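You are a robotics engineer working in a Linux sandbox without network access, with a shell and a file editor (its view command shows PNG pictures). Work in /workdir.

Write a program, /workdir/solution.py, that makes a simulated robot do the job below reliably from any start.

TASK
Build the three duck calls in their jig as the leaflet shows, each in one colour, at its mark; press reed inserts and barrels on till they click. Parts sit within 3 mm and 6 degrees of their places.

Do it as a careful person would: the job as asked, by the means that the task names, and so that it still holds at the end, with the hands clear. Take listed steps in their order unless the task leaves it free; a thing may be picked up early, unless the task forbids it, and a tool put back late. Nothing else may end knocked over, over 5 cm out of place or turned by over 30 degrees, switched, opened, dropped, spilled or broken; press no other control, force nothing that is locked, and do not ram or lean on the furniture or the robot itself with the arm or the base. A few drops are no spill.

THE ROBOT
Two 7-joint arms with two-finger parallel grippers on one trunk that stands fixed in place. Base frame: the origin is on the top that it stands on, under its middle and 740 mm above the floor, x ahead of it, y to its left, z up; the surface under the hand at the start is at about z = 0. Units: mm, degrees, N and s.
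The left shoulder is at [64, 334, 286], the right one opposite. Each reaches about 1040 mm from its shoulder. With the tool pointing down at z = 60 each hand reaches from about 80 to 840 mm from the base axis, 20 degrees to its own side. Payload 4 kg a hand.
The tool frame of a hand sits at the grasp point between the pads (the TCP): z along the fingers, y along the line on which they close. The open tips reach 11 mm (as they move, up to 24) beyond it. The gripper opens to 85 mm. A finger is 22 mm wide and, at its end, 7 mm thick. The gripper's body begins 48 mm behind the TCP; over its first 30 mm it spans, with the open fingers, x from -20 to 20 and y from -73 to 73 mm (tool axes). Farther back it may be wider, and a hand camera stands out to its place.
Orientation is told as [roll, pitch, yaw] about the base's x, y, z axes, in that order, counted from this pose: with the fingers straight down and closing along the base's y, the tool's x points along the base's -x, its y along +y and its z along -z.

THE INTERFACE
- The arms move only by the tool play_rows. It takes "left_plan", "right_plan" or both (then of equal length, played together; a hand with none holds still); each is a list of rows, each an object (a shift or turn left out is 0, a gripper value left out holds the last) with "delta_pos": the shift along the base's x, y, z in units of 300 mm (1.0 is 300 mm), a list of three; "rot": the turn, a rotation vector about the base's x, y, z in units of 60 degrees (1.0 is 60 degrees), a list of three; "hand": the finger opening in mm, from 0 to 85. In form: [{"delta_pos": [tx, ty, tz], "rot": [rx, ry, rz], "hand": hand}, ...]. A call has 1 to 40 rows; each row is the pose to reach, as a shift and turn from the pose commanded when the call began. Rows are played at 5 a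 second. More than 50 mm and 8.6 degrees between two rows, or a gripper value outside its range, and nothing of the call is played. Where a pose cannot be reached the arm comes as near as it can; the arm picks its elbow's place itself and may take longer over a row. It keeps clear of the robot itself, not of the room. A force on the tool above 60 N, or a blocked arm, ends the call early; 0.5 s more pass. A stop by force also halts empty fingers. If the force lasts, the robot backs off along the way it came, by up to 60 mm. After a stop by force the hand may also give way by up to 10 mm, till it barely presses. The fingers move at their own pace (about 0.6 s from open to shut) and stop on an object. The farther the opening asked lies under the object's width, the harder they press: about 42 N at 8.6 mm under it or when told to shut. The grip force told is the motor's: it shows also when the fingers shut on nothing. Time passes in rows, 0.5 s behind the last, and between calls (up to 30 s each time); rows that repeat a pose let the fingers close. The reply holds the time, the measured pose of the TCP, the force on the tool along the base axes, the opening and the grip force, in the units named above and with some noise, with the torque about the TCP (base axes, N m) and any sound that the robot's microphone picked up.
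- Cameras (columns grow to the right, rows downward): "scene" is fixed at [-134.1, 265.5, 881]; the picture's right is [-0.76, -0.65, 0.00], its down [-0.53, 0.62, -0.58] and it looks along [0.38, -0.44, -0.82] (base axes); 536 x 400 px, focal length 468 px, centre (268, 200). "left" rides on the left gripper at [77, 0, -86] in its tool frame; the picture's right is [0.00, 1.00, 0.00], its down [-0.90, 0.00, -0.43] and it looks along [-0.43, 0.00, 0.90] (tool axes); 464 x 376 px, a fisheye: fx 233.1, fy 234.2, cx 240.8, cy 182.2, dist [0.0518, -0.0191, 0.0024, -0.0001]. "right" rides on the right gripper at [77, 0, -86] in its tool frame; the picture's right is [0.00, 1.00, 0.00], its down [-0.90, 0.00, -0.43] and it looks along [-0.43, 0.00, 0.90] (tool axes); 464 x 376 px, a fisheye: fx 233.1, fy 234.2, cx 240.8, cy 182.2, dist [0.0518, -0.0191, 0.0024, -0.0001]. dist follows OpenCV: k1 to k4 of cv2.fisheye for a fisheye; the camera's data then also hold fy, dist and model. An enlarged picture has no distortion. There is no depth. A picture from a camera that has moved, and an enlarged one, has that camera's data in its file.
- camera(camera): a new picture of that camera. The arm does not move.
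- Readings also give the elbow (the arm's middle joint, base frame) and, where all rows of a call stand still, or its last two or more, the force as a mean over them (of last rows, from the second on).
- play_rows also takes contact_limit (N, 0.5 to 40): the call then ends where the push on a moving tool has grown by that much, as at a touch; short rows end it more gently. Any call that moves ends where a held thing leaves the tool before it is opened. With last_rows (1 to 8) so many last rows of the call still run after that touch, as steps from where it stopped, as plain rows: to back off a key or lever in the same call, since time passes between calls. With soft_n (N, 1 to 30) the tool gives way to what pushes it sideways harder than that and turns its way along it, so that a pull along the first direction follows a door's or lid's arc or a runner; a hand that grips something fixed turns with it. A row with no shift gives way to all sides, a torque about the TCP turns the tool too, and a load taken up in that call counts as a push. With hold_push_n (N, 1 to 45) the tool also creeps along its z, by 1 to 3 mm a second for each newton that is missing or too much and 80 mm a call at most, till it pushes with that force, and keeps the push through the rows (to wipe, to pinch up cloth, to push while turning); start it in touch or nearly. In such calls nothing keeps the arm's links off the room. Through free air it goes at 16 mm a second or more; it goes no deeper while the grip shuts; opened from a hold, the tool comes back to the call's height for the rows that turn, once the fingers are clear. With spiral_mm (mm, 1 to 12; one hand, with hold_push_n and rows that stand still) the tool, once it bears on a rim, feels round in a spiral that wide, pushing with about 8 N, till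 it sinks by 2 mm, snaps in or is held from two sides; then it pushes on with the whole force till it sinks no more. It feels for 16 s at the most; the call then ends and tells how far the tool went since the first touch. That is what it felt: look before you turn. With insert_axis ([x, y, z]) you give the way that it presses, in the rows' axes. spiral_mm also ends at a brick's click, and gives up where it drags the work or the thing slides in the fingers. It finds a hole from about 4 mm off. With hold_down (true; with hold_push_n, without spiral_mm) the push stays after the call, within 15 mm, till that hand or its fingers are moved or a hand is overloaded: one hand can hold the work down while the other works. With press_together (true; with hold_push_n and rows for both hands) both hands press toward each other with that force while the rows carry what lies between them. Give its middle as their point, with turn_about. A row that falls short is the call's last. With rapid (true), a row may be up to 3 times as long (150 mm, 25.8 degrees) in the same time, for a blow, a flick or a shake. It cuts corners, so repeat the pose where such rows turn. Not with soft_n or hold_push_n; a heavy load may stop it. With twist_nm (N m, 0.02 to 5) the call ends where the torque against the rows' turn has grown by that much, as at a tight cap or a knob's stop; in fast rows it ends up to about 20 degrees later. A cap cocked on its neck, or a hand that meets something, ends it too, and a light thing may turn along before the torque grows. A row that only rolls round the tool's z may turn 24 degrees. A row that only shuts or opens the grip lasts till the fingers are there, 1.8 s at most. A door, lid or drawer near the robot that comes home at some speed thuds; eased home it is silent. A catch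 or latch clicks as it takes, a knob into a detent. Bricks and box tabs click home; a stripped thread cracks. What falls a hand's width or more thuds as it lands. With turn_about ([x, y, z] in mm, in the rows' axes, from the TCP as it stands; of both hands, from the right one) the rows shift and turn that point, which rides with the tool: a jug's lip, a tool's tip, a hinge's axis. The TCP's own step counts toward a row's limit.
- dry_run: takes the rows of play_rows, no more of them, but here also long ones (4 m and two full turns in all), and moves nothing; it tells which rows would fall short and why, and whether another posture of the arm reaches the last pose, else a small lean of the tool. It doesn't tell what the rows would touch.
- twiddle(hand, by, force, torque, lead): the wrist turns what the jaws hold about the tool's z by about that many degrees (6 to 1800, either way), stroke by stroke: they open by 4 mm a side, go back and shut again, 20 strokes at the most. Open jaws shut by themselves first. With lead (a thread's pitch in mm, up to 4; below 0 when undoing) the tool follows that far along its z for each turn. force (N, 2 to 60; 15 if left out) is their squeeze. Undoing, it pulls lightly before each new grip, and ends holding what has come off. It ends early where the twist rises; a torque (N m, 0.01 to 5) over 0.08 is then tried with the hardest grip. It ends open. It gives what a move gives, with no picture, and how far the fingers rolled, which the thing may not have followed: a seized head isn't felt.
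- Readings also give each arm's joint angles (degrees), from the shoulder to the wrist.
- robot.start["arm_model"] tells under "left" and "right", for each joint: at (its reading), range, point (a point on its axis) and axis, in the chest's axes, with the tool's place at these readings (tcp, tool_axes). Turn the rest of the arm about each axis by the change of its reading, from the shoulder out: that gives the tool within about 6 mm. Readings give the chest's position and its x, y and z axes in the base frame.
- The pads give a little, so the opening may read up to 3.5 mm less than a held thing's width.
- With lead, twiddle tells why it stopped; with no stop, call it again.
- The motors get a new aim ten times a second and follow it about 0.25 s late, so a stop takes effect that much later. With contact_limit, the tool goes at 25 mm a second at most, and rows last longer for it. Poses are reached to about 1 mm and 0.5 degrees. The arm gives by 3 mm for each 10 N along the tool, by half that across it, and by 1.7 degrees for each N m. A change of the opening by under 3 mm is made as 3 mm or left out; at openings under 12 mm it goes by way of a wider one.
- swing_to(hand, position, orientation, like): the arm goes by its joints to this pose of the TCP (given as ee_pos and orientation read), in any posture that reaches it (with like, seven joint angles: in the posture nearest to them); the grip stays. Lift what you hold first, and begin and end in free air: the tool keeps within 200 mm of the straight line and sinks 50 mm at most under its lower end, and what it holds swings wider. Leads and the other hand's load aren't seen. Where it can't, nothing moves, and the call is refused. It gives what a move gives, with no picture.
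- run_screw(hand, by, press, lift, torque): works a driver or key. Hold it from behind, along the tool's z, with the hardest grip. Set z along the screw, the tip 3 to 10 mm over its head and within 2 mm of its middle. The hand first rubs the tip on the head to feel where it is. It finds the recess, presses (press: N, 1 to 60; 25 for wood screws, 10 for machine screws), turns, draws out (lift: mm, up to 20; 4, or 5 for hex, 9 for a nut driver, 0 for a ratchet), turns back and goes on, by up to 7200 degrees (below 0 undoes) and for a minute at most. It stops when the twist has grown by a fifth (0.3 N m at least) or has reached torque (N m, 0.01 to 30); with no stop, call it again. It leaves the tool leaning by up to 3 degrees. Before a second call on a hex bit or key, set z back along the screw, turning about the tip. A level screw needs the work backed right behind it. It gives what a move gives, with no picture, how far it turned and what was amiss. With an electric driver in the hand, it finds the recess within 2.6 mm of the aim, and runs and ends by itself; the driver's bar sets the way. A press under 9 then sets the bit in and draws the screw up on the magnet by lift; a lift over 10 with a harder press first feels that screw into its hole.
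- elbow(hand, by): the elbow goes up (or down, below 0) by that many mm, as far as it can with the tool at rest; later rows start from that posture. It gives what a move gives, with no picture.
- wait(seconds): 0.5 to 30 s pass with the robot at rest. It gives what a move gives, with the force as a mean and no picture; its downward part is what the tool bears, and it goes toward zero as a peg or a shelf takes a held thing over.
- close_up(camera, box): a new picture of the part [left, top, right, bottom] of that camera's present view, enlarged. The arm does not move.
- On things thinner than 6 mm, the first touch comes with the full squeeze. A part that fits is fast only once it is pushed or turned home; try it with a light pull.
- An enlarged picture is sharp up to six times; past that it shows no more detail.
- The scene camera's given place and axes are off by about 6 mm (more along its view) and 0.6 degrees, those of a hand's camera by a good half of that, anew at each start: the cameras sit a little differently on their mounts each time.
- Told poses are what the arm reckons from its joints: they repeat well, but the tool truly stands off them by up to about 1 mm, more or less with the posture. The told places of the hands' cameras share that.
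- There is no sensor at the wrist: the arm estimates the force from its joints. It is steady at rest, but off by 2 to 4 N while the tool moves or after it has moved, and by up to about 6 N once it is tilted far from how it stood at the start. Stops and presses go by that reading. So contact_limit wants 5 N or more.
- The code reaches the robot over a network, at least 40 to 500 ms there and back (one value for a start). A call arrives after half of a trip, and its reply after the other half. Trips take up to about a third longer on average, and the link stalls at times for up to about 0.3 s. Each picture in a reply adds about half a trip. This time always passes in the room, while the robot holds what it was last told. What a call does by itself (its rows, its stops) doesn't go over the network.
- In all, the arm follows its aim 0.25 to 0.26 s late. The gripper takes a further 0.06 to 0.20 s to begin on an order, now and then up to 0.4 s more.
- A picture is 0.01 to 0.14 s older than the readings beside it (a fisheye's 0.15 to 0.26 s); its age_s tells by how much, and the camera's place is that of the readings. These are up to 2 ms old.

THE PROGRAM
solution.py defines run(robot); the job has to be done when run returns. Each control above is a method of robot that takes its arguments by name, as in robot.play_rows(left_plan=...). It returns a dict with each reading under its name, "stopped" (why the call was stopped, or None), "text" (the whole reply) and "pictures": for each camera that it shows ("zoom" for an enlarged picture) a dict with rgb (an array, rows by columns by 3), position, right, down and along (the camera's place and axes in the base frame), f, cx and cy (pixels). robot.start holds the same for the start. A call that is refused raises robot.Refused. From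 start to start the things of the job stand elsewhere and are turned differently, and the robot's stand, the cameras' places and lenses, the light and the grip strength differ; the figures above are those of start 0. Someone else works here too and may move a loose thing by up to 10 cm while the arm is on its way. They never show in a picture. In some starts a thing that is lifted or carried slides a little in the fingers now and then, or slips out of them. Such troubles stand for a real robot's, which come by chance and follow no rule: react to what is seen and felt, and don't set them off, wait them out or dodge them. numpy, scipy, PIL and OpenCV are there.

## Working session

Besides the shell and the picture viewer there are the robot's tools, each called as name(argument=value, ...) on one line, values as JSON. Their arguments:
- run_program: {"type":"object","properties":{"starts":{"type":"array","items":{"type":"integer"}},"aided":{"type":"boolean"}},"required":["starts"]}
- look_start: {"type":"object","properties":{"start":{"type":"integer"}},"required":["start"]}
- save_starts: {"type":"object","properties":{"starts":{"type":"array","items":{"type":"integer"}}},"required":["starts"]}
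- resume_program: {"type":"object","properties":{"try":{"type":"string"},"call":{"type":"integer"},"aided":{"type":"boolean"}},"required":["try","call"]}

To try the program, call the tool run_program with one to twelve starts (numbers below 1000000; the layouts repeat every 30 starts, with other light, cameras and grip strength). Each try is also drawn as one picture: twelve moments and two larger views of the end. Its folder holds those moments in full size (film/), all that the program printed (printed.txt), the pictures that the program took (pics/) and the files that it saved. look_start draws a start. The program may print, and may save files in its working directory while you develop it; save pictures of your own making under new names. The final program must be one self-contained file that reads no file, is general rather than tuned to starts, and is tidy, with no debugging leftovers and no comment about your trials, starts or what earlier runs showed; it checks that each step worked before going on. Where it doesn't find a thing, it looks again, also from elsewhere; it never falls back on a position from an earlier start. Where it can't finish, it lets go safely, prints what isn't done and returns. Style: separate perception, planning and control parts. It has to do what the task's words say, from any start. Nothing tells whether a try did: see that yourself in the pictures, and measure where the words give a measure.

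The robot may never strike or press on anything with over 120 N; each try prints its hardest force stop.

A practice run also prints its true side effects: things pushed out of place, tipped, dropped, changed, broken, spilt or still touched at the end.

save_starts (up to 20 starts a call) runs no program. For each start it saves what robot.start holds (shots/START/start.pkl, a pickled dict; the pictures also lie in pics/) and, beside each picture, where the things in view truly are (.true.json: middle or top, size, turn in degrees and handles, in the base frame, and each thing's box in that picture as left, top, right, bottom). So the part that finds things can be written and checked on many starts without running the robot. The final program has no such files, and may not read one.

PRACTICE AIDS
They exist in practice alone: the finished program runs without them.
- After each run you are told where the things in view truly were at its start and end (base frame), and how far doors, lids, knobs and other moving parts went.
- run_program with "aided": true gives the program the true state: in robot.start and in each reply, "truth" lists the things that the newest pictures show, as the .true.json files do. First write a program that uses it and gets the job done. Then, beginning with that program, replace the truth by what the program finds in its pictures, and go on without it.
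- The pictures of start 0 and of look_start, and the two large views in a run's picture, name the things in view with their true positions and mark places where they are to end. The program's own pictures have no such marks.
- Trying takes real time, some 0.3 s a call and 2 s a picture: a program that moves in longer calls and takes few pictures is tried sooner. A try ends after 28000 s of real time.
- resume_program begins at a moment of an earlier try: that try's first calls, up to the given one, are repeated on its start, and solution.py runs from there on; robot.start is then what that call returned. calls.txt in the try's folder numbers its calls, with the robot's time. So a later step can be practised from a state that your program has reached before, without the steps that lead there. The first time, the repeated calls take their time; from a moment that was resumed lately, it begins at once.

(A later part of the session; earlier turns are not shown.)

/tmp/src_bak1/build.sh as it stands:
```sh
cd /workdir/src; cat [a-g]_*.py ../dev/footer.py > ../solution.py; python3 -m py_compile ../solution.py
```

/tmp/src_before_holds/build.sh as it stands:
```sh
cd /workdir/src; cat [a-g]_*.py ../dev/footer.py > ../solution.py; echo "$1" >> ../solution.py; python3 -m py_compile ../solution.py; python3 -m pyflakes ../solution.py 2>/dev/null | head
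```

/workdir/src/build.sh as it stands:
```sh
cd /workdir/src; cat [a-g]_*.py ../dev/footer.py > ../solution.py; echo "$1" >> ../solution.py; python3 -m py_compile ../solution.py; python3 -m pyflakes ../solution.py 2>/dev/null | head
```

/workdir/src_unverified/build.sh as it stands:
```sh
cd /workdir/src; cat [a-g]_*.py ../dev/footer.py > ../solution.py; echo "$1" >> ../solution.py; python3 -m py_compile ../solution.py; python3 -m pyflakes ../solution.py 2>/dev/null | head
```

View /tmp/lastpics.png

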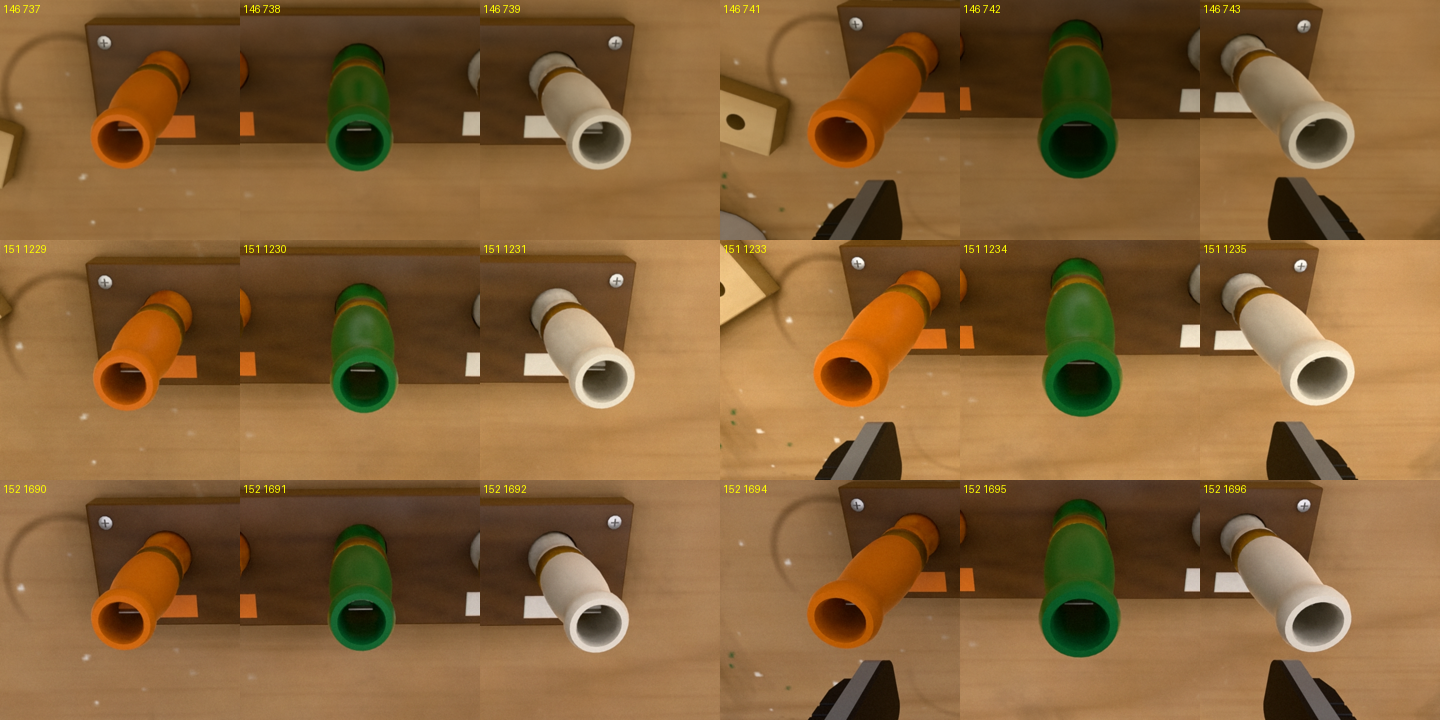

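```bash
cd /workdir; cp solution.py dev/clean_049.py; cat src/f_hand.py
```

```text
# ======================================================================================
# Control: one hand
# ======================================================================================

GIVE = 0.3  # mm for each newton of push


class Trouble(Exception):
    """A step didn't work."""


class Link:
    """The robot, with its newest readings."""

    def __init__(self, robot):
        self.robot = robot
        self.readings = robot.start
        self.clicked = False

    def call(self, control, **arguments):
        try:
            reply = getattr(self.robot, control)(**arguments)
        except self.robot.Refused as refusal:
            raise Trouble(f"{control} was refused: {refusal}") from refusal
        if "left_ee_pos" in reply:
            self.readings = reply
        self.clicked |= "snap" in str(reply.get("heard"))
        if reply.get("heard") or reply.get("stopped"): note("  heard", self.readings["clock"], reply.get("heard"), str(reply.get("stopped"))[:110])
        return reply


class Hand:
    def __init__(self, side, link):
        self.side, self.link = side, link
        self.unloaded = np.zeros(3)

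    def reading(self, name):
        return np.array(self.link.readings[f"{self.side}_{name}"], float)

    @property
    def pose(self):
        return tool_pose(self.reading("ee_pos"), *self.reading("orientation"))

    @property
    def posture(self):
        return self.reading("joint angles")

    @property
    def opening(self):
        return float(self.reading("grip_width"))

    @property
    def force(self):
        return self.reading("wrist_force")

    @property
    def push(self):
        """The force on the tool since the last tare."""
        return self.force - self.unloaded

    def tare(self):
        self.unloaded = self.force

    def play(self, poses, opening=None, **options):
        start = self.pose
        rows = [{"delta_pos": ((origin(pose) - origin(start)) / 300).tolist(),
                 "rot": (rotvec_between(start, pose) / 60).tolist()} for pose in poses]
        if opening is not None:
            rows = [{**row, "hand": float(opening)} for row in rows]
        return self.link.call("play_rows", **{f"{self.side}_plan": rows}, **options)

    def rows_through(self, waypoints, step):
        poses = [self.pose]
        for goal in waypoints:
            last = poses[-1]
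            count = int(max(np.linalg.norm(origin(goal) - origin(last)) / step,
                            np.linalg.norm(rotvec_between(last, goal)) / 7)) + 1
            poses += [blend(last, goal, (i + 1) / count) for i in range(count)]
        return poses[1:]

    def move(self, *waypoints, step=35.0, rest=1, opening=None, **options):
        """Go through the waypoints; returns the reply of the last call, which tells of a stop."""
        poses = self.rows_through(waypoints, step) + [waypoints[-1]] * rest
        for first in range(0, len(poses), 40):
            reply = self.play(poses[first:first + 40], opening, **options)
            if reply["stopped"]:
                break
        return reply

    def go(self, *waypoints, **options):
        """A move through free air that has to arrive."""
        reply = self.move(*waypoints, **options)
        miss = np.linalg.norm(origin(self.pose) - origin(waypoints[-1]))
        if reply["stopped"] or miss > 12:
            raise Trouble(f"the {self.side} hand ended {miss:.0f} mm short: {reply['stopped']}")

    def nudge(self, by):
        self.play([shift(by) @ self.pose] * 2)

    def set_fingers(self, opening):
        return self.play([self.pose] * 3, opening)

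    def swing(self, pose, posture):
        reply = self.link.call("swing_to", hand=self.side, position=origin(pose).tolist(),
                               orientation=tool_angles(pose).tolist(), like=np.asarray(posture).tolist())
        if reply["stopped"]:
            raise Trouble(f"the {self.side} arm's swing was stopped: {reply['stopped']}")

    def zoom(self, box):
        return self.link.call("close_up", camera=self.side, box=[int(v) for v in box])["pictures"]["zoom"]
```

```bash
cd /workdir; cat src/g_job.py
```

```text
# ======================================================================================
# Control: getting about and looking
# ======================================================================================

# Where the left hand looks at the table from (x, y, yaw); the right hand mirrors it. Each view is made of tiles.
STATIONS = ((230, 500, -90), (310, 330, 90), (230, 40, 90), (400, 190, -90))
MORE_STATIONS = ((90, 590, -30), (430, 500, -120), (200, 180, 170), (470, 60, 120))
TILES = [(x, y, x + 130, y + 130) for y in (2, 112) for x in (56, 176, 296)]


class Rig:
    """Both arms with their cameras."""

    def __init__(self, robot, scene):
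        self.link = Link(robot)
        self.hands = {side: Hand(side, self.link) for side in SIDES}
        self.arms = {side: ArmModel(side, robot.start) for side in SIDES}
        self.cameras = {side: Camera(side, robot.start) for side in SIDES}
        self.planner = Planner(self.arms, scene)

    def rise(self, hand):
        if origin(hand.pose)[2] < HIGH - 5:
            hand.go(self.arms[hand.side].raised(hand.pose, HIGH), rest=0)

    def swing(self, side, posture):
        """Go to a posture high over the table, in swings short enough to stay near their chords."""
        hand, arm = self.hands[side], self.arms[side]
        if np.linalg.norm(origin(hand.pose) - origin(arm.pose(posture))) < 4 and np.abs(hand.posture - posture).max() < 12:
            return
        self.rise(hand)
        start = hand.posture
        count = int(np.abs(posture - start)[:6].max() / 60) + 1
        for t in np.arange(1, count + 1) / count:
            q = start + t * (posture - start)
            pose = arm.pose(q)
            hand.swing(at_height(pose, max(origin(pose)[2], HIGH)), q)

    def travel(self, side, posture):
        """Bring one arm to a posture, with the other out of its way. Returns its hand."""
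        for other in SIDES:
            if other != side:
                self.swing(other, self.planner.parked[other])
        self.rise(self.hands[side])
        if self.planner.swing_room(side, posture, self.hands[side].posture) < 0:
            self.swing(side, self.planner.parked[side])
        self.swing(side, posture)
        return self.hands[side]

    def park(self):
        for hand in self.hands.values():
            self.rise(hand)
        for side in sorted(SIDES, key=lambda side: -origin(self.hands[side].pose)[1] * self.arms[side].outward):
            self.swing(side, self.planner.parked[side])

    def robot_spheres(self):
        rods = [rod for side in SIDES for rod in self.arms[side].rods(self.hands[side].posture)[:4]]
        centres, radii = rod_spheres([*MAST, *rods])
        for hand in self.hands.values():
            spheres = hand_spheres(hand.opening)
            centres, radii = np.vstack([centres, placed(hand.pose, spheres[:, :3])]), np.r_[radii, spheres[:, 3]]
        return centres, radii

    def look(self, hand, points, tag=""):
        """An enlarged view of the points."""
        camera = self.cameras[hand.side]
        return View(camera, hand.pose, [hand.zoom(camera.box(hand.pose, points))], self.robot_spheres())

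    def survey(self, stations):
        """Wide views of the table from high up, with each hand in turn."""
        views = []
        for side in SIDES:
            outward, camera, shots = self.arms[side].outward, self.cameras[side], []
            for x, y, yaw in stations:
                hand = self.travel(side, self.planner.hover_posture(side, tool_pose((x, y * outward, HIGH), yaw=yaw * outward)))
                hand.set_fingers(85)
                shots.append((hand.pose, [hand.zoom(box) for box in TILES], self.robot_spheres()))
            if camera.table is None:
                camera.learn_table([picture for _, pictures, _ in shots for picture in pictures])
            views += [View(camera, *shot) for shot in shots]
        return views

    def study(self, *regions, sides=SIDES, tag=""):
        """For each region (a set of points), close views from two sides and two heights."""
        place, views = np.vstack(regions).mean(0), [[] for _ in regions]
        options = {side: self.planner.viewpoints(side, place) for side in sides}
        side = min(options, key=lambda side: options[side][0])
        for posture, poses in options[side][1]:
            hand = self.travel(side, posture)
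            for pose in poses:
                hand.go(pose, opening=85, rest=2)
                for seen, points in zip(views, regions):
                    seen.append(self.look(hand, points, tag))
        return views


class Stocktaker:
    """Keeps the scene up to date."""

    def __init__(self, rig, scene):
        self.rig, self.scene = rig, scene
        self.calibrated = False

    def calibrate_cameras(self):
        """View the jig and the shut fingers with each hand, and fit the cameras to that."""
        jig, seen = self.scene.jig, []
        for side, hand in self.rig.hands.items():
            views, = self.rig.study(placed(jig.pose, JIG.corners), sides=[side], tag="jig")
            hand.set_fingers(0)
            fingers = Thing("fingers", FINGER_FACES, hand.pose)
            finger_view = self.rig.look(hand, placed(fingers.pose, FINGER_FACES.corners), "fingers")
            pose = calibrate(self.rig.cameras[side], jig, views, fingers, finger_view)
            if pose is None:
                self.scene.jig = None
                raise Trouble(f"the {side} camera's views of the jig don't agree")
            seen.append(pose)
        mean = blend(*seen, 0.5)
        jig.pose = shift(origin(mean) * (1, 1, 0)) @ turn(Z, heading(mean[:3, 0]))
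        self.calibrated = True

    def examine(self, part, place):
        """Look closely for a part at a place. If it isn't there, it is left without a pose."""
        reach = part.shape.length / 2 + 22
        views, = self.rig.study(place + lattice((-reach, reach), (-reach, reach), (-reach / 3, reach / 3)), tag="study " + part.name)
        part.pose = None
        if views and self.scene.examine(views, part, place):
            self.scene.adopt(part)

    def track_down(self, part, views):
        """Examine a part where it seems to be, and then wherever else the views suggest."""
        if part.pose is not None:
            self.examine(part, part.middle)
        if part.pose is None:
            for place in self.scene.likely_places(views, part):
                self.examine(part, place)
                if part.pose is not None:
                    self.scene.leads[part.name] = part.middle
                    break

    def take_stock(self, doubted=()):
        """Find everything anew, with a close look at the doubted parts; look from more places for what doesn't show."""
        scene, views = self.scene, []
        for stations in (STATIONS, MORE_STATIONS):
            views += self.rig.survey(stations)
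            scene.find_leaflet(views)
            if scene.leaflet and not scene.jig:
                scene.find_jig(views)
            if not scene.jig:
                continue
            scene.find_parts(views)
            if not self.calibrated:
                self.calibrate_cameras()
                scene.find_parts(views)
            if scene.block and any(part.kind is INSERT for part in scene.loose):
                scene.read_block(*self.rig.study(placed(scene.block.pose, BLOCK.corners * (1, 1, 3.7)), tag="block"))
            for part in scene.loose:
                if part.pose is None or part in doubted:
                    self.track_down(part, views)
            if all(part.pose is not None for part in scene.parts):
                return
        if not scene.jig:
            raise Trouble("the jig or the leaflet wasn't found")

    def check(self, kind):
        """Measure the calls' top parts of one kind. Returns those that aren't home after all."""
        parts = [call[-1] for call in self.scene.calls.values() if call and call[-1].kind is kind]
        regions = [placed(part.pose, kind.shape.middle + 1.4 * (kind.shape.corners - kind.shape.middle)) for part in parts]
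        for part, views in zip(parts, self.rig.study(*regions, tag="check") if parts else []):
            self.scene.verify(views, part)
        return [part for part in parts if part in self.scene.loose]


# ======================================================================================
# Control: handling one part
# ======================================================================================

HOVER = 45.0    # how high over its call a part is looked at
TOUCH = 9.0     # the push at which a part stands on something
SEATING = 15.0  # the push that seats a part after its click
PRESS = 40.0    # the hardest push for a click
REGRIPS = 2     # how often the fingers move up when no click comes
FEELING = (((0, 0),),  # where to try after each look: along the pads, and across them
           ((0, 0), (1.6, 0), (-1.6, 0)),
           ((0, 0), (3.2, 0), (-3.2, 0), (0, 1.6), (0, -1.6), (4.8, 0), (-4.8, 0), (2, 1.6), (-2, 1.6), (2, -1.6), (-2, -1.6)))


class Errand:
    """One hand takes one part along a plan."""

    def __init__(self, rig, scene, part, plan):
        self.rig, self.scene, self.part, self.plan = rig, scene, part, plan
        self.kind, self.hand = part.kind, rig.hands[plan.side]
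        self.held = None      # the part's pose in the tool frame
        self.taken_at = None  # the tool's pose at the grasp
        self.backed = True    # the part stands on something, so the fingers may open
        self.touched = False  # a touch has told how high it is

    @property
    def pose(self):
        return self.hand.pose @ self.held

    @property
    def rest(self):
        """How far above home the part is."""
        return origin(self.pose)[2] - self.kind.home

    @property
    def holding(self):
        return abs(self.hand.opening - self.plan.hold.width) < 2.5

    def tool_for(self, pose):
        return pose @ inverse(self.held)

    def require_hold(self):
        if not self.holding:
            raise Trouble(f"the {self.part.name} isn't between the fingers")

    def perform(self, action):
        """Go to the part and act on it. Whatever happens, the hand ends empty and clear of it."""
        self.rig.travel(self.plan.side, self.plan.posture)
        self.locate()
        try:
            action(self)
        except Exception:
            if not self.backed and self.holding:
                self.put_back()
            raise
        finally:
            if self.held is not None:
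                self.scene.leads[self.part.name] = self.part.at(self.pose).middle
            self.let_go()

    def locate(self):
        """Hover over the part and look at it till the hand stands right."""
        part = self.part
        for _ in range(3):
            before = part.pose
            self.hand.go(backed_off(part.pose @ self.plan.grip), opening=self.plan.hold.opening, rest=2)
            points = placed(part.pose, part.shape.corners)
            view = self.rig.look(self.hand, np.vstack([points + (9, 9, 0), points - (9, 9, 0)]), "pick")
            if not self.scene.find_near(view, part) or np.linalg.norm(rotvec_between(before, part.pose)) > 20:
                break
            if np.linalg.norm(origin(part.pose) - origin(before)) < 6:
                return
        raise Trouble(f"the {part.name} isn't where it was")

    def feel_towards(self, tool):
        """Move with care. The force reading is rough, so only a second stop counts as a touch."""
        for _ in range(2):
            stopped = self.hand.move(tool, step=10, contact_limit=8)["stopped"]
            if not stopped or np.linalg.norm(origin(self.hand.pose - tool)) < 2:
                return
            note("stopped short", origin(self.hand.pose - tool), self.hand.push)
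        raise Trouble(f"the fingers met something on the way to the {self.part.name}")

    def grasp(self):
        hand, part = self.hand, self.part
        grasp = part.pose @ self.plan.grip
        hand.tare()
        for stage in (backed_off(grasp, 45), backed_off(grasp, 8), grasp):
            self.feel_towards(stage)
        hand.set_fingers(self.plan.hold.width + 4)
        hand.set_fingers(0)
        note("grip", hand.opening, origin(hand.pose) - origin(grasp), hand.push)
        self.require_hold()
        part.pose = shift(-hand.pose[:3, 1] * local(hand.pose, part.middle)[1]) @ part.pose
        self.held, self.taken_at = inverse(hand.pose) @ part.pose, hand.pose

    def carry(self):
        hand, route = self.hand, self.plan.route
        self.backed = self.part.pressed = False
        hand.go(shift(25 * Z) @ hand.pose, step=10, rest=0)
        hand.go(at_height(hand.pose, origin(route[0])[2]), *route[1:], step=28, rest=0)
        self.require_hold()

    def set_down(self, tool):
        """Lower the tool from above till the part touches down. It should at this pose, but may hang lower."""
        self.hand.move(at_height(tool, origin(self.hand.pose)[2]), shift(80 * Z) @ tool, step=15)
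        self.hand.tare()
        for _ in range(2):
            self.hand.move(shift(-4 * Z) @ tool, step=3, contact_limit=6)
        note("set down", origin(self.hand.pose - tool), self.hand.push)
        self.backed = True

    def put_back(self):
        hand, route = self.hand, self.plan.route
        nearest = np.argmin(np.linalg.norm(origin(route - hand.pose), axis=1)
                            + np.linalg.norm(rotvec_between(route, hand.pose), axis=1))
        hand.move(at_height(hand.pose, origin(route[0])[2]), *route[nearest::-1], step=28)
        self.set_down(self.taken_at)

    def ease_off(self):
        """Give way till the hand hardly pushes."""
        for _ in range(4):
            if np.linalg.norm(self.hand.push) < 5 or not self.holding:
                break
            self.hand.nudge(self.hand.push * (GIVE / 2, GIVE / 2, GIVE) * 0.9)

    def let_go(self):
        hand = self.hand
        self.ease_off()
        hand.set_fingers(max(self.plan.hold.opening, min(hand.opening + 8, 85)))
        hand.go(backed_off(hand.pose), step=15, rest=2)

    def grip_higher(self):
        """Take a part that stands in its call a little higher up."""
        hand = self.hand
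        self.ease_off()
        pose = self.pose
        hand.set_fingers(self.plan.hold.width + 6)
        hand.go(shift(3.5 * Z) @ hand.pose, rest=2)
        hand.set_fingers(0)
        self.require_hold()
        self.held = inverse(hand.pose) @ pose
        hand.tare()

    def sight(self):
        """From above the goal, see how the part sits in the hand. Returns the goal as this hand sees it."""
        hand, part, goal = self.hand, self.part, self.plan.goal
        hand.go(self.tool_for(at_height(goal, self.kind.entry + HOVER)), step=15, rest=2)
        self.require_hold()
        part.pose = self.pose
        ring = circle(origin(goal) * (1, 1, 0) + 22 * Z, 50, 8)[0]
        view = self.rig.look(hand, np.vstack([placed(part.pose, part.shape.corners), ring]), "hover")
        seen = fit_held(view, part, hand.pose, hand.opening, self.touched)
        if seen is None:
            raise Trouble(f"the {part.name} has turned in the fingers")
        self.held = inverse(hand.pose) @ seen
        return self.scene.seen_goal(view, goal)

    def lower(self, goal):
        """Lower the part into its call, as far as it goes without pressing."""
        hand, kind = self.hand, self.kind
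        hand.go(self.tool_for(at_height(goal, kind.entry + 15)), step=12)
        for height in (9, 3):
            hand.nudge(origin(at_height(goal, kind.entry + height) - self.pose) * (0.6, 0.6, 1))
        hand.tare()
        way = (origin(goal - self.pose) + kind.tight * Z) * (0.5, 0.5, 1)
        hand.move(shift(way) @ hand.pose, step=3, contact_limit=7)
        note("lowered", origin(self.pose - goal), hand.push)

    def push_down(self, depth):
        """Push the part down till it clicks or stops, at most till it is depth above home."""
        hand, kind, link = self.hand, self.kind, self.rig.link
        link.clicked = False
        for _ in range(50):
            limit = PRESS if kind.clicks and self.rest < kind.tight else TOUCH
            if hand.push[2] > (SEATING if link.clicked else limit) or self.rest < depth or not self.holding:
                break
            hand.nudge(-2 * Z)
        self.part.pressed |= link.clicked
        note("pressed", origin(self.pose - self.plan.goal), hand.push, link.clicked)
        self.require_hold()
        self.backed = link.clicked or self.rest < max(kind.tight - 3, 3.5, depth + 3)

    def press(self, depth):
        """Push the part down. Where a hard push gives no click, the fingertips may rest on the call, so they move up."""
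        def stalled():
            return self.backed and not self.part.pressed and self.hand.push[2] > PRESS

        self.push_down(depth)
        for _ in range(REGRIPS):
            if stalled():
                self.grip_higher()
                self.push_down(depth)
        self.part.pressed |= stalled()

    def heed_touch(self):
        """The ledge that the part stands on tells how far it has slid in the fingers."""
        foot = origin(self.pose)[2]
        slid = min((foot - ledge for ledge in self.kind.ledges), key=lambda slid: abs(slid - 1))
        self.touched = -6 < slid < 12
        if self.touched:
            self.held = inverse(self.hand.pose) @ shift(-slid * Z) @ self.pose

    def put_on(self, depth=-8.0):
        """Carry the part to its call and put it on; where it meets a rim, look again and feel around."""
        if self.held is None:
            self.grasp()
        self.carry()
        for offsets in FEELING:
            goal = self.sight()
            for offset in offsets:
                self.lower(shift(level_axes(self.hand.pose)[:3, :2] @ offset) @ goal)
                self.press(depth)
                if self.backed:
                    return
            self.heed_touch()
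        raise Trouble(f"the {self.part.name} doesn't go on")

    def stand_on(self):
        """Put the part on only till it stands in its call."""
        self.put_on(self.kind.tight - 1)

    def press_home(self):
        """Turn a part that stands in its call to face the right way, and press it home."""
        self.grasp()
        foot = origin(self.pose)
        turned = [*(self.plan.route[1:] @ self.held), self.plan.goal]
        self.hand.go(*(self.tool_for(moved_to(pose, foot)) for pose in turned))
        self.hand.tare()
        self.press(-8.0)
        if not self.backed:
            self.put_on()

    def lay_down(self):
        self.grasp()
        self.carry()
        self.set_down(self.tool_for(self.plan.goal))

    def stroke(self):
        hand, touch = self.hand, self.part.pose @ self.plan.grip
        hand.go(backed_off(touch, 20), shift(8 * Z) @ touch, step=12)
        hand.tare()
        if not hand.move(shift(-6 * Z) @ touch, step=2, contact_limit=5)["stopped"]:
            raise Trouble(f"the {self.part.name} isn't under the fingertips")
        hand.nudge(-1.5 * Z)
        note("roll", origin(hand.pose - touch), hand.push)
        hand.move(shift(origin(self.plan.route[1] - self.plan.route[0])) @ hand.pose, step=3, rest=2)
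        note("rolled", origin(hand.pose - touch), hand.push)
        hand.go(shift(10 * Z) @ hand.pose, step=3)


# ======================================================================================
# Control: the job
# ======================================================================================

STEPS = 10    # errands for one part, before the other calls get their turn
TROUBLES = 3  # the same for errands that go wrong in a row
ROUNDS = 4    # turns that each call gets in one step of the leaflet


class Job:
    def __init__(self, robot):
        self.scene = Scene()
        self.rig = Rig(robot, self.scene)
        self.stocktaker = Stocktaker(self.rig, self.scene)
        self.up_to_date = False
        self.doubted = []

    def waiting(self, kind):
        """The colours of the calls whose next part is of this kind."""
        return [colour for colour, call in self.scene.calls.items() if len(call) == KINDS.index(kind)]

    def candidates(self, kind, colour):
        """The loose parts that can go on a call next, the nearest first."""
        parts = [part for part in self.scene.loose
                 if part.kind is kind and part.colour in (colour, "brass") and part.pose is not None]
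        return sorted(parts, key=lambda part: np.linalg.norm(part.middle - origin(self.scene.home(kind, colour))))

    def options(self, part, colour, variety, stuck):
        """Errands that bring a part nearer to its place: a plan or None, and what is done.

        The most direct comes first, unless the job is stuck there.
        """
        planner, kind, home = self.rig.planner, part.kind, self.scene.home(part.kind, colour)
        goals = home[None] if kind.keyed and part.upright else home @ turn(Z, np.arange(0, 360, 30.0))
        if kind.clicks and self.scene.place_of(part):
            yield from ((planner.transfer(part, goals, awkward, variety), Errand.press_home) for awkward in (False, True))
            return
        action = Errand.stand_on if kind.keyed and not part.upright else Errand.put_on
        direct = planner.transfer(part, goals, False, variety), action
        if not stuck:
            yield direct
        if not (part.upright and part.kind is INSERT):
            yield planner.detour(part, goals, variety), Errand.lay_down
        yield direct
        if part.lying:
            yield planner.way_out(part, goals), Errand.stroke
        yield planner.transfer(part, goals, True, variety), action

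    def advance(self, kind, colour, variety, stuck):
        """Bring a call's next part home, or nearer to it. Returns whether there was a way."""
        options = ((part, *option) for part in self.candidates(kind, colour)
                   for option in self.options(part, colour, variety, stuck))
        part, plan, action = next((option for option in options if option[1]), (None,) * 3)
        if plan is None:
            note("TROUBLE no way", kind.name, colour, len(self.candidates(kind, colour)))
            return False
        self.doubted = [other for other in self.scene.loose if other.name == part.name]
        note("==", part.name, plan.side, plan.cost, action.__name__, tool_angles(part.pose @ plan.grip), tool_angles(plan.goal @ plan.grip))
        errand = Errand(self.rig, self.scene, part, plan)
        errand.perform(action)
        part.pose = plan.goal
        if action in (Errand.put_on, Errand.press_home):
            if self.scene.shows(self.rig.look(errand.hand, placed(part.pose, part.shape.corners * 1.3), "done"), part):
                self.scene.adopt(part)
            if part in self.scene.loose:
                raise Trouble(f"the {part.name} isn't home")
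        else:
            self.stocktaker.examine(part, part.middle)
            if part.pose is None:
                raise Trouble(f"the {part.name} isn't where it was left")
        return True

    def build(self, kind, colour, patience):
        """Give a call its next part; after any trouble, take stock and try again."""
        troubles = 0
        for _ in range(STEPS):
            try:
                if not self.up_to_date:
                    self.stocktaker.take_stock(self.doubted)
                    self.up_to_date = True
                if colour not in self.waiting(kind) or troubles == TROUBLES:
                    return
                if not self.advance(kind, colour, variety=2.0 * (troubles + patience), stuck=troubles == TROUBLES - 1):
                    return
                troubles = 0
            except Trouble as trouble:
                print(f"{colour} call: {trouble}")
                note("TROUBLE", self.rig.link.readings["clock"], trouble)
                self.up_to_date, troubles = False, troubles + 1
                if troubles > TROUBLES:
                    return

    def stage(self, kind):
        """One step of the leaflet, for all the calls that are ready for it."""
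        for patience in range(ROUNDS):
            for colour in self.waiting(kind):
                self.build(kind, colour, patience)
            try:
                self.doubted = self.stocktaker.check(kind)
                if not self.waiting(kind):
                    return
            except Trouble as trouble:
                print(f"Checking the {kind.name}s: {trouble}")
            note("TROUBLE check", [p.name for p in self.doubted])
            self.up_to_date = False

    def work(self):
        try:
            self.rig.park()
            for kind in KINDS:
                self.stage(kind)
            self.rig.park()
        except Exception as error:  # errands let go by themselves, so the hands are empty here
            print(f"Stopped: {error}")
        self.report()

    def report(self):
        for colour, call in self.scene.calls.items():
            if len(call) < len(KINDS):
                print(f"Not done: the {colour} call lacks its {', '.join(kind.name for kind in KINDS[len(call):])}.")


def run(robot):
    Job(robot).work()
```

```bash
cd /workdir; sh src/build.sh; tail -60 solution.py; cat dev/res.py; grep -n "stopped short" runs/04[2-8]_*/notes.txt 2>/dev/null | head -60; ls runs/048_start143
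```

```text
            self.rig.park()
        except Exception as error:  # errands let go by themselves, so the hands are empty here
            print(f"Stopped: {error}")
        self.report()

    def report(self):
        for colour, call in self.scene.calls.items():
            if len(call) < len(KINDS):
                print(f"Not done: the {colour} call lacks its {', '.join(kind.name for kind in KINDS[len(call):])}.")


def run(robot):
    Job(robot).work()


import pickle, traceback, time
np.set_printoptions(precision=2, suppress=True, linewidth=200)
LOG = []; NOTES = open('notes.txt', 'w'); DROP = 0.0; MODES = ['lift', 'route', 'route', 'route', 'hover']; DROP_KINDS = ('bell', 'band', 'insert', 'barrel')
def note(*a): print(*[round(float(v), 2) if isinstance(v, (float, np.floating)) else v for v in a], file=NOTES, flush=True)
_look, _run, _carry, _sight = Rig.look, run, Errand.carry, Errand.sight
def zoom(self, box):
    r = self.link.call("close_up", camera=self.side, box=[int(v) for v in box]); p = r["pictures"]["zoom"]
    q = dict(p); q['rgb'] = cv2.imencode('.png', p['rgb'])[1]
    LOG.append(dict(side=self.side, pic=q, truth=r.get('truth'), r={k: v for k, v in self.link.readings.items() if k not in ('pictures', 'text', 'truth')}, tag='tile')); return p
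def look(self, hand, points, tag=''):
    v = _look(self, hand, points, tag); S = self.planner.scene
    LOG[-1].update(tag=tag, table=v.camera.table, corr=v.camera.correction, things=[(t.name, t.pose.copy()) for t in S.things], calls={c: [S.parts.index(p) for p in k] for c, k in S.calls.items()},
                   parts=[(None if p.pose is None else p.pose.copy(), p.pressed) for p in S.parts], sockets=S.sockets)
    if tag in ('pick', 'hover', 'done') or LOG[-2]['tag'] != tag: note('pic', len(LOG) - 1, tag, 't', self.link.readings['clock'])
    return v
Hand.zoom, Rig.look = zoom, look
DROPPED = set()
def drop(e, poses, mode):
    e.hand.move(*poses, step=28, rest=0, opening=e.plan.hold.width + 7); e.hand.set_fingers(e.plan.hold.width + 7); e.hand.set_fingers(0)
    note('DROP', mode, origin(e.pose)); raise Trouble('dropped on purpose')
def carry(e):
    key = id(e.part); e.mode = None
    if key not in DROPPED and e.kind.name in DROP_KINDS and RANDOM.random() < DROP:
        DROPPED.add(key); e.mode = RANDOM.choice(MODES)
    if e.mode in ('lift', 'route'):
        hand, route = e.hand, e.plan.route; hand.go(shift(25 * Z) @ hand.pose, step=10, rest=0)
        if e.mode == 'lift': drop(e, [shift(20 * Z) @ hand.pose], 'lift')
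        k = RANDOM.integers(0, 12); hand.go(at_height(hand.pose, origin(route[0])[2]), *route[1:k + 1], step=28, rest=0); drop(e, route[k + 1:k + 3], f'route{k}')
    _carry(e)
def sight(e):
    if getattr(e, 'mode', None) == 'hover':
        e.hand.go(e.tool_for(at_height(e.plan.goal, e.kind.entry + RANDOM.uniform(10, HOVER))), step=15, rest=0); drop(e, [e.hand.pose], 'hover')
    if getattr(e, 'mode', None) == 'near':
        a = RANDOM.uniform(0, 2 * np.pi); d = np.array([np.cos(a), np.sin(a), 0]); r = RANDOM.uniform(8, 50)
        T = shift(r * d) @ e.tool_for(at_height(e.plan.goal, e.kind.entry + RANDOM.uniform(15, HOVER)))
        e.hand.go(at_height(T, origin(e.hand.pose)[2]), T, step=15, rest=0); drop(e, [shift(6 * Z) @ e.hand.pose], 'near')
    return _sight(e)
Errand.carry, Errand.sight = carry, sight
def run(robot):
    global RANDOM
    RANDOM = np.random.default_rng(int(robot.start['pictures']['left']['rgb'].sum()))
    try: _run(robot)
    except Exception: note(traceback.format_exc()); print(traceback.format_exc()[-200:])
    pickle.dump((dict(robot.start), LOG), open('log.pkl', 'wb'))

"""res.py RUNNO: compact per-start summary from notes.txt"""
import sys,glob,re
for d in sorted(glob.glob(f'/workdir/runs/{sys.argv[1]}_*'),key=lambda d:int(d.split('start')[-1])):
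    L=open(d+'/notes.txt').read().split('\n')
    print(d.split('/')[-1],'snaps',sum('snap' in l for l in L),'hard',sum(l.startswith('pressed') and l.endswith('False') and float(l.replace(']',' ').split()[-2])>35 for l in L),
      'errands',sum(l.startswith('==') for l in L),'drops',sum(l.startswith('DROP') for l in L),'troubles',sum(l.startswith('TROUBLE') for l in L),'TRACEBACK' if any('Traceback' in l for l in L) else '')
runs/042_start108/notes.txt:224:stopped short [-0.94 -1.3   5.03] [-2.   0.2  0.4]
runs/042_start113/notes.txt:222:stopped short [ 2.11 -0.59  4.83] [ 1.2 -1.6  0.8]
runs/045_start127/notes.txt:357:stopped short [ 0.41  0.9  11.75] [ 0.8 -0.3  2. ]
runs/045_start127/notes.txt:359:stopped short [-0.09  0.5  11.95] [-0.2 -0.8  1.6]
runs/048_start143/notes.txt:222:stopped short [ 1.72 -1.59  5.83] [-0.9  0.   0.3]
runs/048_start143/notes.txt:224:stopped short [ 2.62 -0.29  5.13] [-1.6  0.   0.8]
runs/048_start143/notes.txt:241:stopped short [ 1.64 -0.22  5.63] [ 1.  -2.1  0.7]
calls.txt
film
film.png
log.pkl
notes.txt
pics
printed.txt
solution.py
```

run_program(starts=[151])

```text
start 151: the program ran to its end; ended at 2239 s after 1064 calls; force stops 0; side effects: none; picture: runs/050_start151/film.png
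truly, at the start (base frame, mm): orange call bell middle [346.0, 249.0, 37.0], turned -67.0 degrees; brass band middle [369.0, -484.0, 7.0], turned 30.0 degrees; green call bell middle [93.0, 166.0, 37.0], turned 180.0 degrees; brass band middle [512.0, -337.0, 7.0], turned 89.0 degrees; white call bell middle [177.0, -120.0, 37.0], turned -1.0 degrees; brass band middle [285.0, -433.0, 7.0], turned 63.0 degrees; orange reed insert middle [312.0, 65.0, 39.0], turned -61.0 degrees; orange call barrel middle [61.0, -477.0, 16.0], turned 85.0 degrees; green reed insert middle [289.0, 108.0, 39.0], turned -61.0 degrees; green call barrel middle [415.0, -204.0, 16.0], turned 70.0 degrees; white reed insert middle [266.0, 150.0, 39.0], turned -61.0 degrees; white call barrel middle [367.0, -145.0, 16.0], turned -103.0 degrees; duck call set leaflet middle [577.0, -61.0, 133.0], turned -93.0 degrees; reed block middle [289.0, 108.0, 10.0], turned -61.0 degrees
truly, at the end (base frame, mm): orange call bell middle [309.0, -81.0, 45.0], turned -66.0 degrees; brass band middle [309.0, -250.0, 63.0], turned 9.0 degrees; green call bell middle [308.0, -165.0, 45.0], turned -180.0 degrees; brass band middle [309.0, -81.0, 63.0], turned 90.0 degrees; white call bell middle [308.0, -250.0, 45.0], turned -1.0 degrees; brass band middle [308.0, -165.0, 63.0], turned 63.0 degrees; orange reed insert middle [309.0, -81.0, 95.0], turned -89.0 degrees; orange call barrel middle [309.0, -80.0, 105.0], turned 50.0 degrees; green reed insert middle [308.0, -165.0, 95.0], turned -89.0 degrees; green call barrel middle [308.0, -165.0, 105.0], turned -179.0 degrees; white reed insert middle [308.0, -250.0, 95.0], turned -90.0 degrees; white call barrel middle [308.0, -250.0, 105.0], turned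 -75.0 degrees
white call: the fingers met something on the way to the white barrel
white call: the fingers met something on the way to the white barrel
white call: the fingers met something on the way to the white barrel
```

```bash
cd /workdir; python3 dev/final.py >/dev/null; grep -n -A200 "== white barrel" runs/050_start151/notes.txt | grep -v "pic " | head -80; for r in 042_start108 042_start113 048_start143; do echo $r; grep -B6 -A3 "stopped short" runs/$r/notes.txt | grep -v "^pic" | cut -c1-200; done
```

```text
250:== white barrel left 7.49 lay_down [ 0.   -2.   77.37] [ 0.   -2.   77.37]
252-other end 0.63
253-near white barrel 1.34 [-0.36 -0.69  0.  ] [ 0.   -0.   -0.07]
254-  heard 1251.7 None stopped in row 2 (left hand): the force on the tool changed by as much as was asked; the commanded pose now li
255-stopped short [ 0.69 -0.71  6.69] [-1.1 -0.9  2.4]
256-  heard 1253.2 None stopped in row 2 (left hand): the force on the tool changed by as much as was asked; the commanded pose now li
257-stopped short [ 0.89 -0.81  6.59] [0.9 0.  1.9]
258-TROUBLE 1257.3 the fingers met something on the way to the white barrel
259-leaflet 0.52 [489.33 -60.24   0.  ]
260-block 0.79
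261-white barrel 0.78 0.81 [ 379.03 -107.38   17.78]
262-white barrel 0.5 0.29 [ 365.97 -165.37   17.78]
264-  fits [1.47 0.65 0.59 1.48 0.7  0.54]
265-examine white barrel [0.82 0.52 0.45 0.41] 1.48 (array([ 367.24, -144.53,   15.99]), array([-0.22, -0.98, -0.02]), array([ 0.01,  0.02, -1.  ]))
266-  stands 1.51 [0.39 0.18 0.34 0.29]
267:== white barrel left 7.87 lay_down [  -0.      2.   -102.49] [  -0.      2.   -102.49]
269-other end 0.61
270-near white barrel 1.33 [ 0.09 -0.75  0.  ] [ 0.    0.   -0.22]
271-  heard 1462.0 None stopped in row 2 (left hand): the force on the tool changed by as much as was asked; the commanded pose now li
272-stopped short [ 0.16 -0.71  6.59] [1.8 0.8 1.3]
273-  heard 1463.4 None stopped in row 2 (left hand): the force on the tool changed by as much as was asked; the commanded pose now li
274-stopped short [ 0.36 -0.91  6.59] [ 1.3 -0.9  0.6]
275-TROUBLE 1467.3 the fingers met something on the way to the white barrel
276-leaflet 0.51 [488.33 -60.7    0.  ]
277-block 0.8
278-white barrel 0.77 0.81 [ 378.91 -106.95   17.78]
279-white barrel 0.51 0.27 [385.28 -82.93  17.78]
281-  fits [1.45 0.66 0.6  1.42 0.63 0.72]
282-examine white barrel [0.82 0.52 0.45 0.4 ] 1.43 (array([ 367.45, -144.71,   15.89]), array([-0.22, -0.98, -0.03]), array([ 0.01,  0.02, -1.  ]))
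283-  stands 1.44 [0.4  0.19 0.36 0.32]
284:== white barrel left 8.64 lay_down [   0.      2.   -102.52] [   0.      2.   -162.52]
286-other end 0.61
287-near white barrel 1.31 [-0.13 -0.76  0.  ] [-0.    0.   -0.22]
288-  heard 1674.1 None stopped in row 2 (left hand): the force on the tool changed by as much as was asked; the commanded pose now li
289-stopped short [ 0.15 -0.92  6.49] [ 0.6 -0.8  0.6]
290-  heard 1675.5 None stopped in row 2 (left hand): the force on the tool changed by as much as was asked; the commanded pose now li
291-stopped short [ 0.45 -0.92  6.49] [ 0.8 -0.1  1. ]
292-TROUBLE 1679.5 the fingers met something on the way to the white barrel
293-leaflet 0.52 [488.74 -58.58   0.  ]
294-block 0.81
295-white barrel 0.77 0.82 [ 379.61 -106.8    17.78]
296-white barrel 0.49 0.28 [ 367.12 -165.11   17.78]
298-  fits [1.47 0.87 0.64 1.47 1.51 0.69]
299-examine white barrel [0.82 0.52 0.45 0.4 ] 1.5 (array([ 367.48, -144.59,   15.67]), array([-0.22, -0.98, -0.02]), array([ 0.  ,  0.02, -1.  ]))
300-  stands 1.49 [0.39 0.2  0.35 0.3 ]
302-verify orange barrel 1.38
303-home? [ 0.96 -1.11 -0.37] 0.46 0.0
304-verify green barrel 1.11
305-home? [-0.48  0.27 -0.18] 0.62 0.0
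306-TROUBLE check []
307-leaflet 0.51 [488.15 -60.66   0.  ]
308-block 0.81
309-white barrel 0.77 0.85 [ 379.27 -106.9    17.78]
310-white barrel 0.51 0.27 [375.7  -81.63  17.78]
311:== white barrel left 7.44 lay_down [ 0.   -2.   77.34] [ 0.   -2.   77.34]
313-other end 0.7
314-near white barrel 1.4 [-0.27 -0.23  0.  ] [ 0.  0. -0.]
315-  heard 2052.2 None stopped in row 2 (left hand): the force on the tool changed by as much as was asked; the commanded pose now li
316-stopped short [ 1.19 -0.74  6.19] [0.9 1.3 1.2]
317-grip 32.8 [-0.81  0.06  0.49] [ 0.1  2.3 -0.3]
318-  heard 2073.6 None stopped in row 28 (left hand): the force on the tool changed by as much as was asked; the commanded pose now l
319-  heard 2075.2 None stopped in row 3 (left hand): the force on the tool changed by as much as was asked; the commanded pose now li
320-set down [-0.14 -0.37 -0.1 ] [-1.6 -1.1 -0.9]
322-  fits [1.28 0.76 0.7  1.29 0.75 1.3 ]
323-examine white barrel [0.89 0.54 0.46 0.43] 1.3 (array([484.38, 298.7 ,  15.79]), array([-0.22, -0.97, -0.03]), array([ 0.01,  0.03, -1.  ]))
324-  stands 1.3 [0.39 0.2  0.39 0.16]
325:== white barrel right 4.78 put_on [  -0.     37.   -102.79] [  0.   -55.   120.06]
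327-other end 0.74
328-near white barrel 1.63 [-0.63  0.79  0.  ] [-0.    0.    0.21]
329-grip 32.4 [-0.18 -0.11  0.26] [-1.1 -1.  -0.1]
331-held 0.52[0.1 0.1 0.2] 0.53[-0.   0.2  0.9] 0.30[-0.  -0.1 -5.9] 0.34[-0.  -0.1 -6.2]
332-swing 0.57 0.61 5.7
333-jig [0.57 0.24 0.  ]
334-bell 0.74 [0.77 0.45 0.  ]
335-lowered [-0.01  0.15 15.12] [-1.5 -1.4  1.5]
336-  heard 2176.7 snap None
337-pressed [0.31 0.41 0.6 ] [-1.1 -2.3 15.1] True
339-done 1.54
340-home? [0. 0. 0.] 0.0 0.0
342-verify orange barrel 1.26
042_start108
examine orange barrel [0.88 0.48 0.47 0.46] [1.45 1.45 0.75 1.44 1.43 0.75] 1.44 (array([ 341.74, -232.96,   15.01]), array([-1.  ,  0.05, -0.03]), array([ 0.03, -0.  , -1.  ]))
== orange barrel left 5.41 lay_down [  0.    17.   177.23] [  0.    17.   -62.77]
other end 0.58
near orange barrel 1.59 [-0.14 -0.27  0.  ] [-0.    0.   -0.25]
  heard 1020.4 None stopped in row 2 (left hand): the force on the tool changed by as much as was asked; the commanded pose now li
stopped short [-0.94 -1.3   5.03] [-2.   0.2  0.4]
grip 32.4 [-0.24  0.2   0.23] [-2.2 -1.1  0.9]
  heard 1041.5 None stopped in row 29 (left hand): the force on the tool changed by as much as was asked; the commanded pose now l
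  heard 1042.7 None stopped in row 3 (left hand): the force on the tool changed by as much as was asked; the commanded pose now li
042_start113
home? [0. 0. 0.] 0.0 0.0
== green barrel right 5.82 lay_down [ -0.    17.   -63.73] [ -0.    17.   -93.73]
other end 0.72
near green barrel 1.41 [0.4  0.16 0.  ] [0.   0.   0.08]
  heard 868.0 None stopped in row 2 (right hand): the force on the tool changed by as much as was asked; the commanded pose now l
stopped short [ 2.11 -0.59  4.83] [ 1.2 -1.6  0.8]
grip 32.6 [-0.39  0.41  1.23] [ 1.7 -0.7  3.2]
  heard 887.8 None stopped in row 30 (right hand): the force on the tool changed by as much as was asked; the commanded pose now 
  heard 889.0 None stopped in row 3 (right hand): the force on the tool changed by as much as was asked; the commanded pose now l
048_start143
home? [0. 0. 0.] 0.0 0.0
== green barrel right 5.61 lay_down [ -0.    17.   -63.82] [ -0.    17.   -93.82]
other end 0.75
near green barrel 1.4 [-0.21 -0.16  0.  ] [ 0.   -0.    0.02]
  heard 894.7 None stopped in row 2 (right hand): the force on the tool changed by as much as was asked; the commanded pose now l
stopped short [ 1.72 -1.59  5.83] [-0.9  0.   0.3]
  heard 895.9 None stopped in row 2 (right hand): the force on the tool changed by as much as was asked; the commanded pose now l
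stopped short [ 2.62 -0.29  5.13] [-1.6  0.   0.8]
TROUBLE 899.2 the fingers met something on the way to the green barrel
leaflet 0.49 [551.05  73.73   0.  ]
block 0.83
--
  stands 1.27 [0.4  0.2  0.41 0.25]
== green barrel right 5.89 lay_down [ -0.   17.  -63.7] [  0.   17.  -93.7]
other end 0.68
near green barrel 1.47 [0.22 0.01 0.  ] [ 0.   -0.   -0.09]
  heard 1066.8 None stopped in row 2 (right hand): the force on the tool changed by as much as was asked; the commanded pose now l
stopped short [ 1.64 -0.22  5.63] [ 1.  -2.1  0.7]
grip 32.8 [-0.46  0.08  0.33] [ 1.8 -2.   0.9]
  heard 1087.9 None stopped in row 3 (right hand): the force on the tool changed by as much as was asked; the commanded pose now l
set down [ 0.17  0.5  -0.1 ] [-0.6  0.2 -0.9]
```

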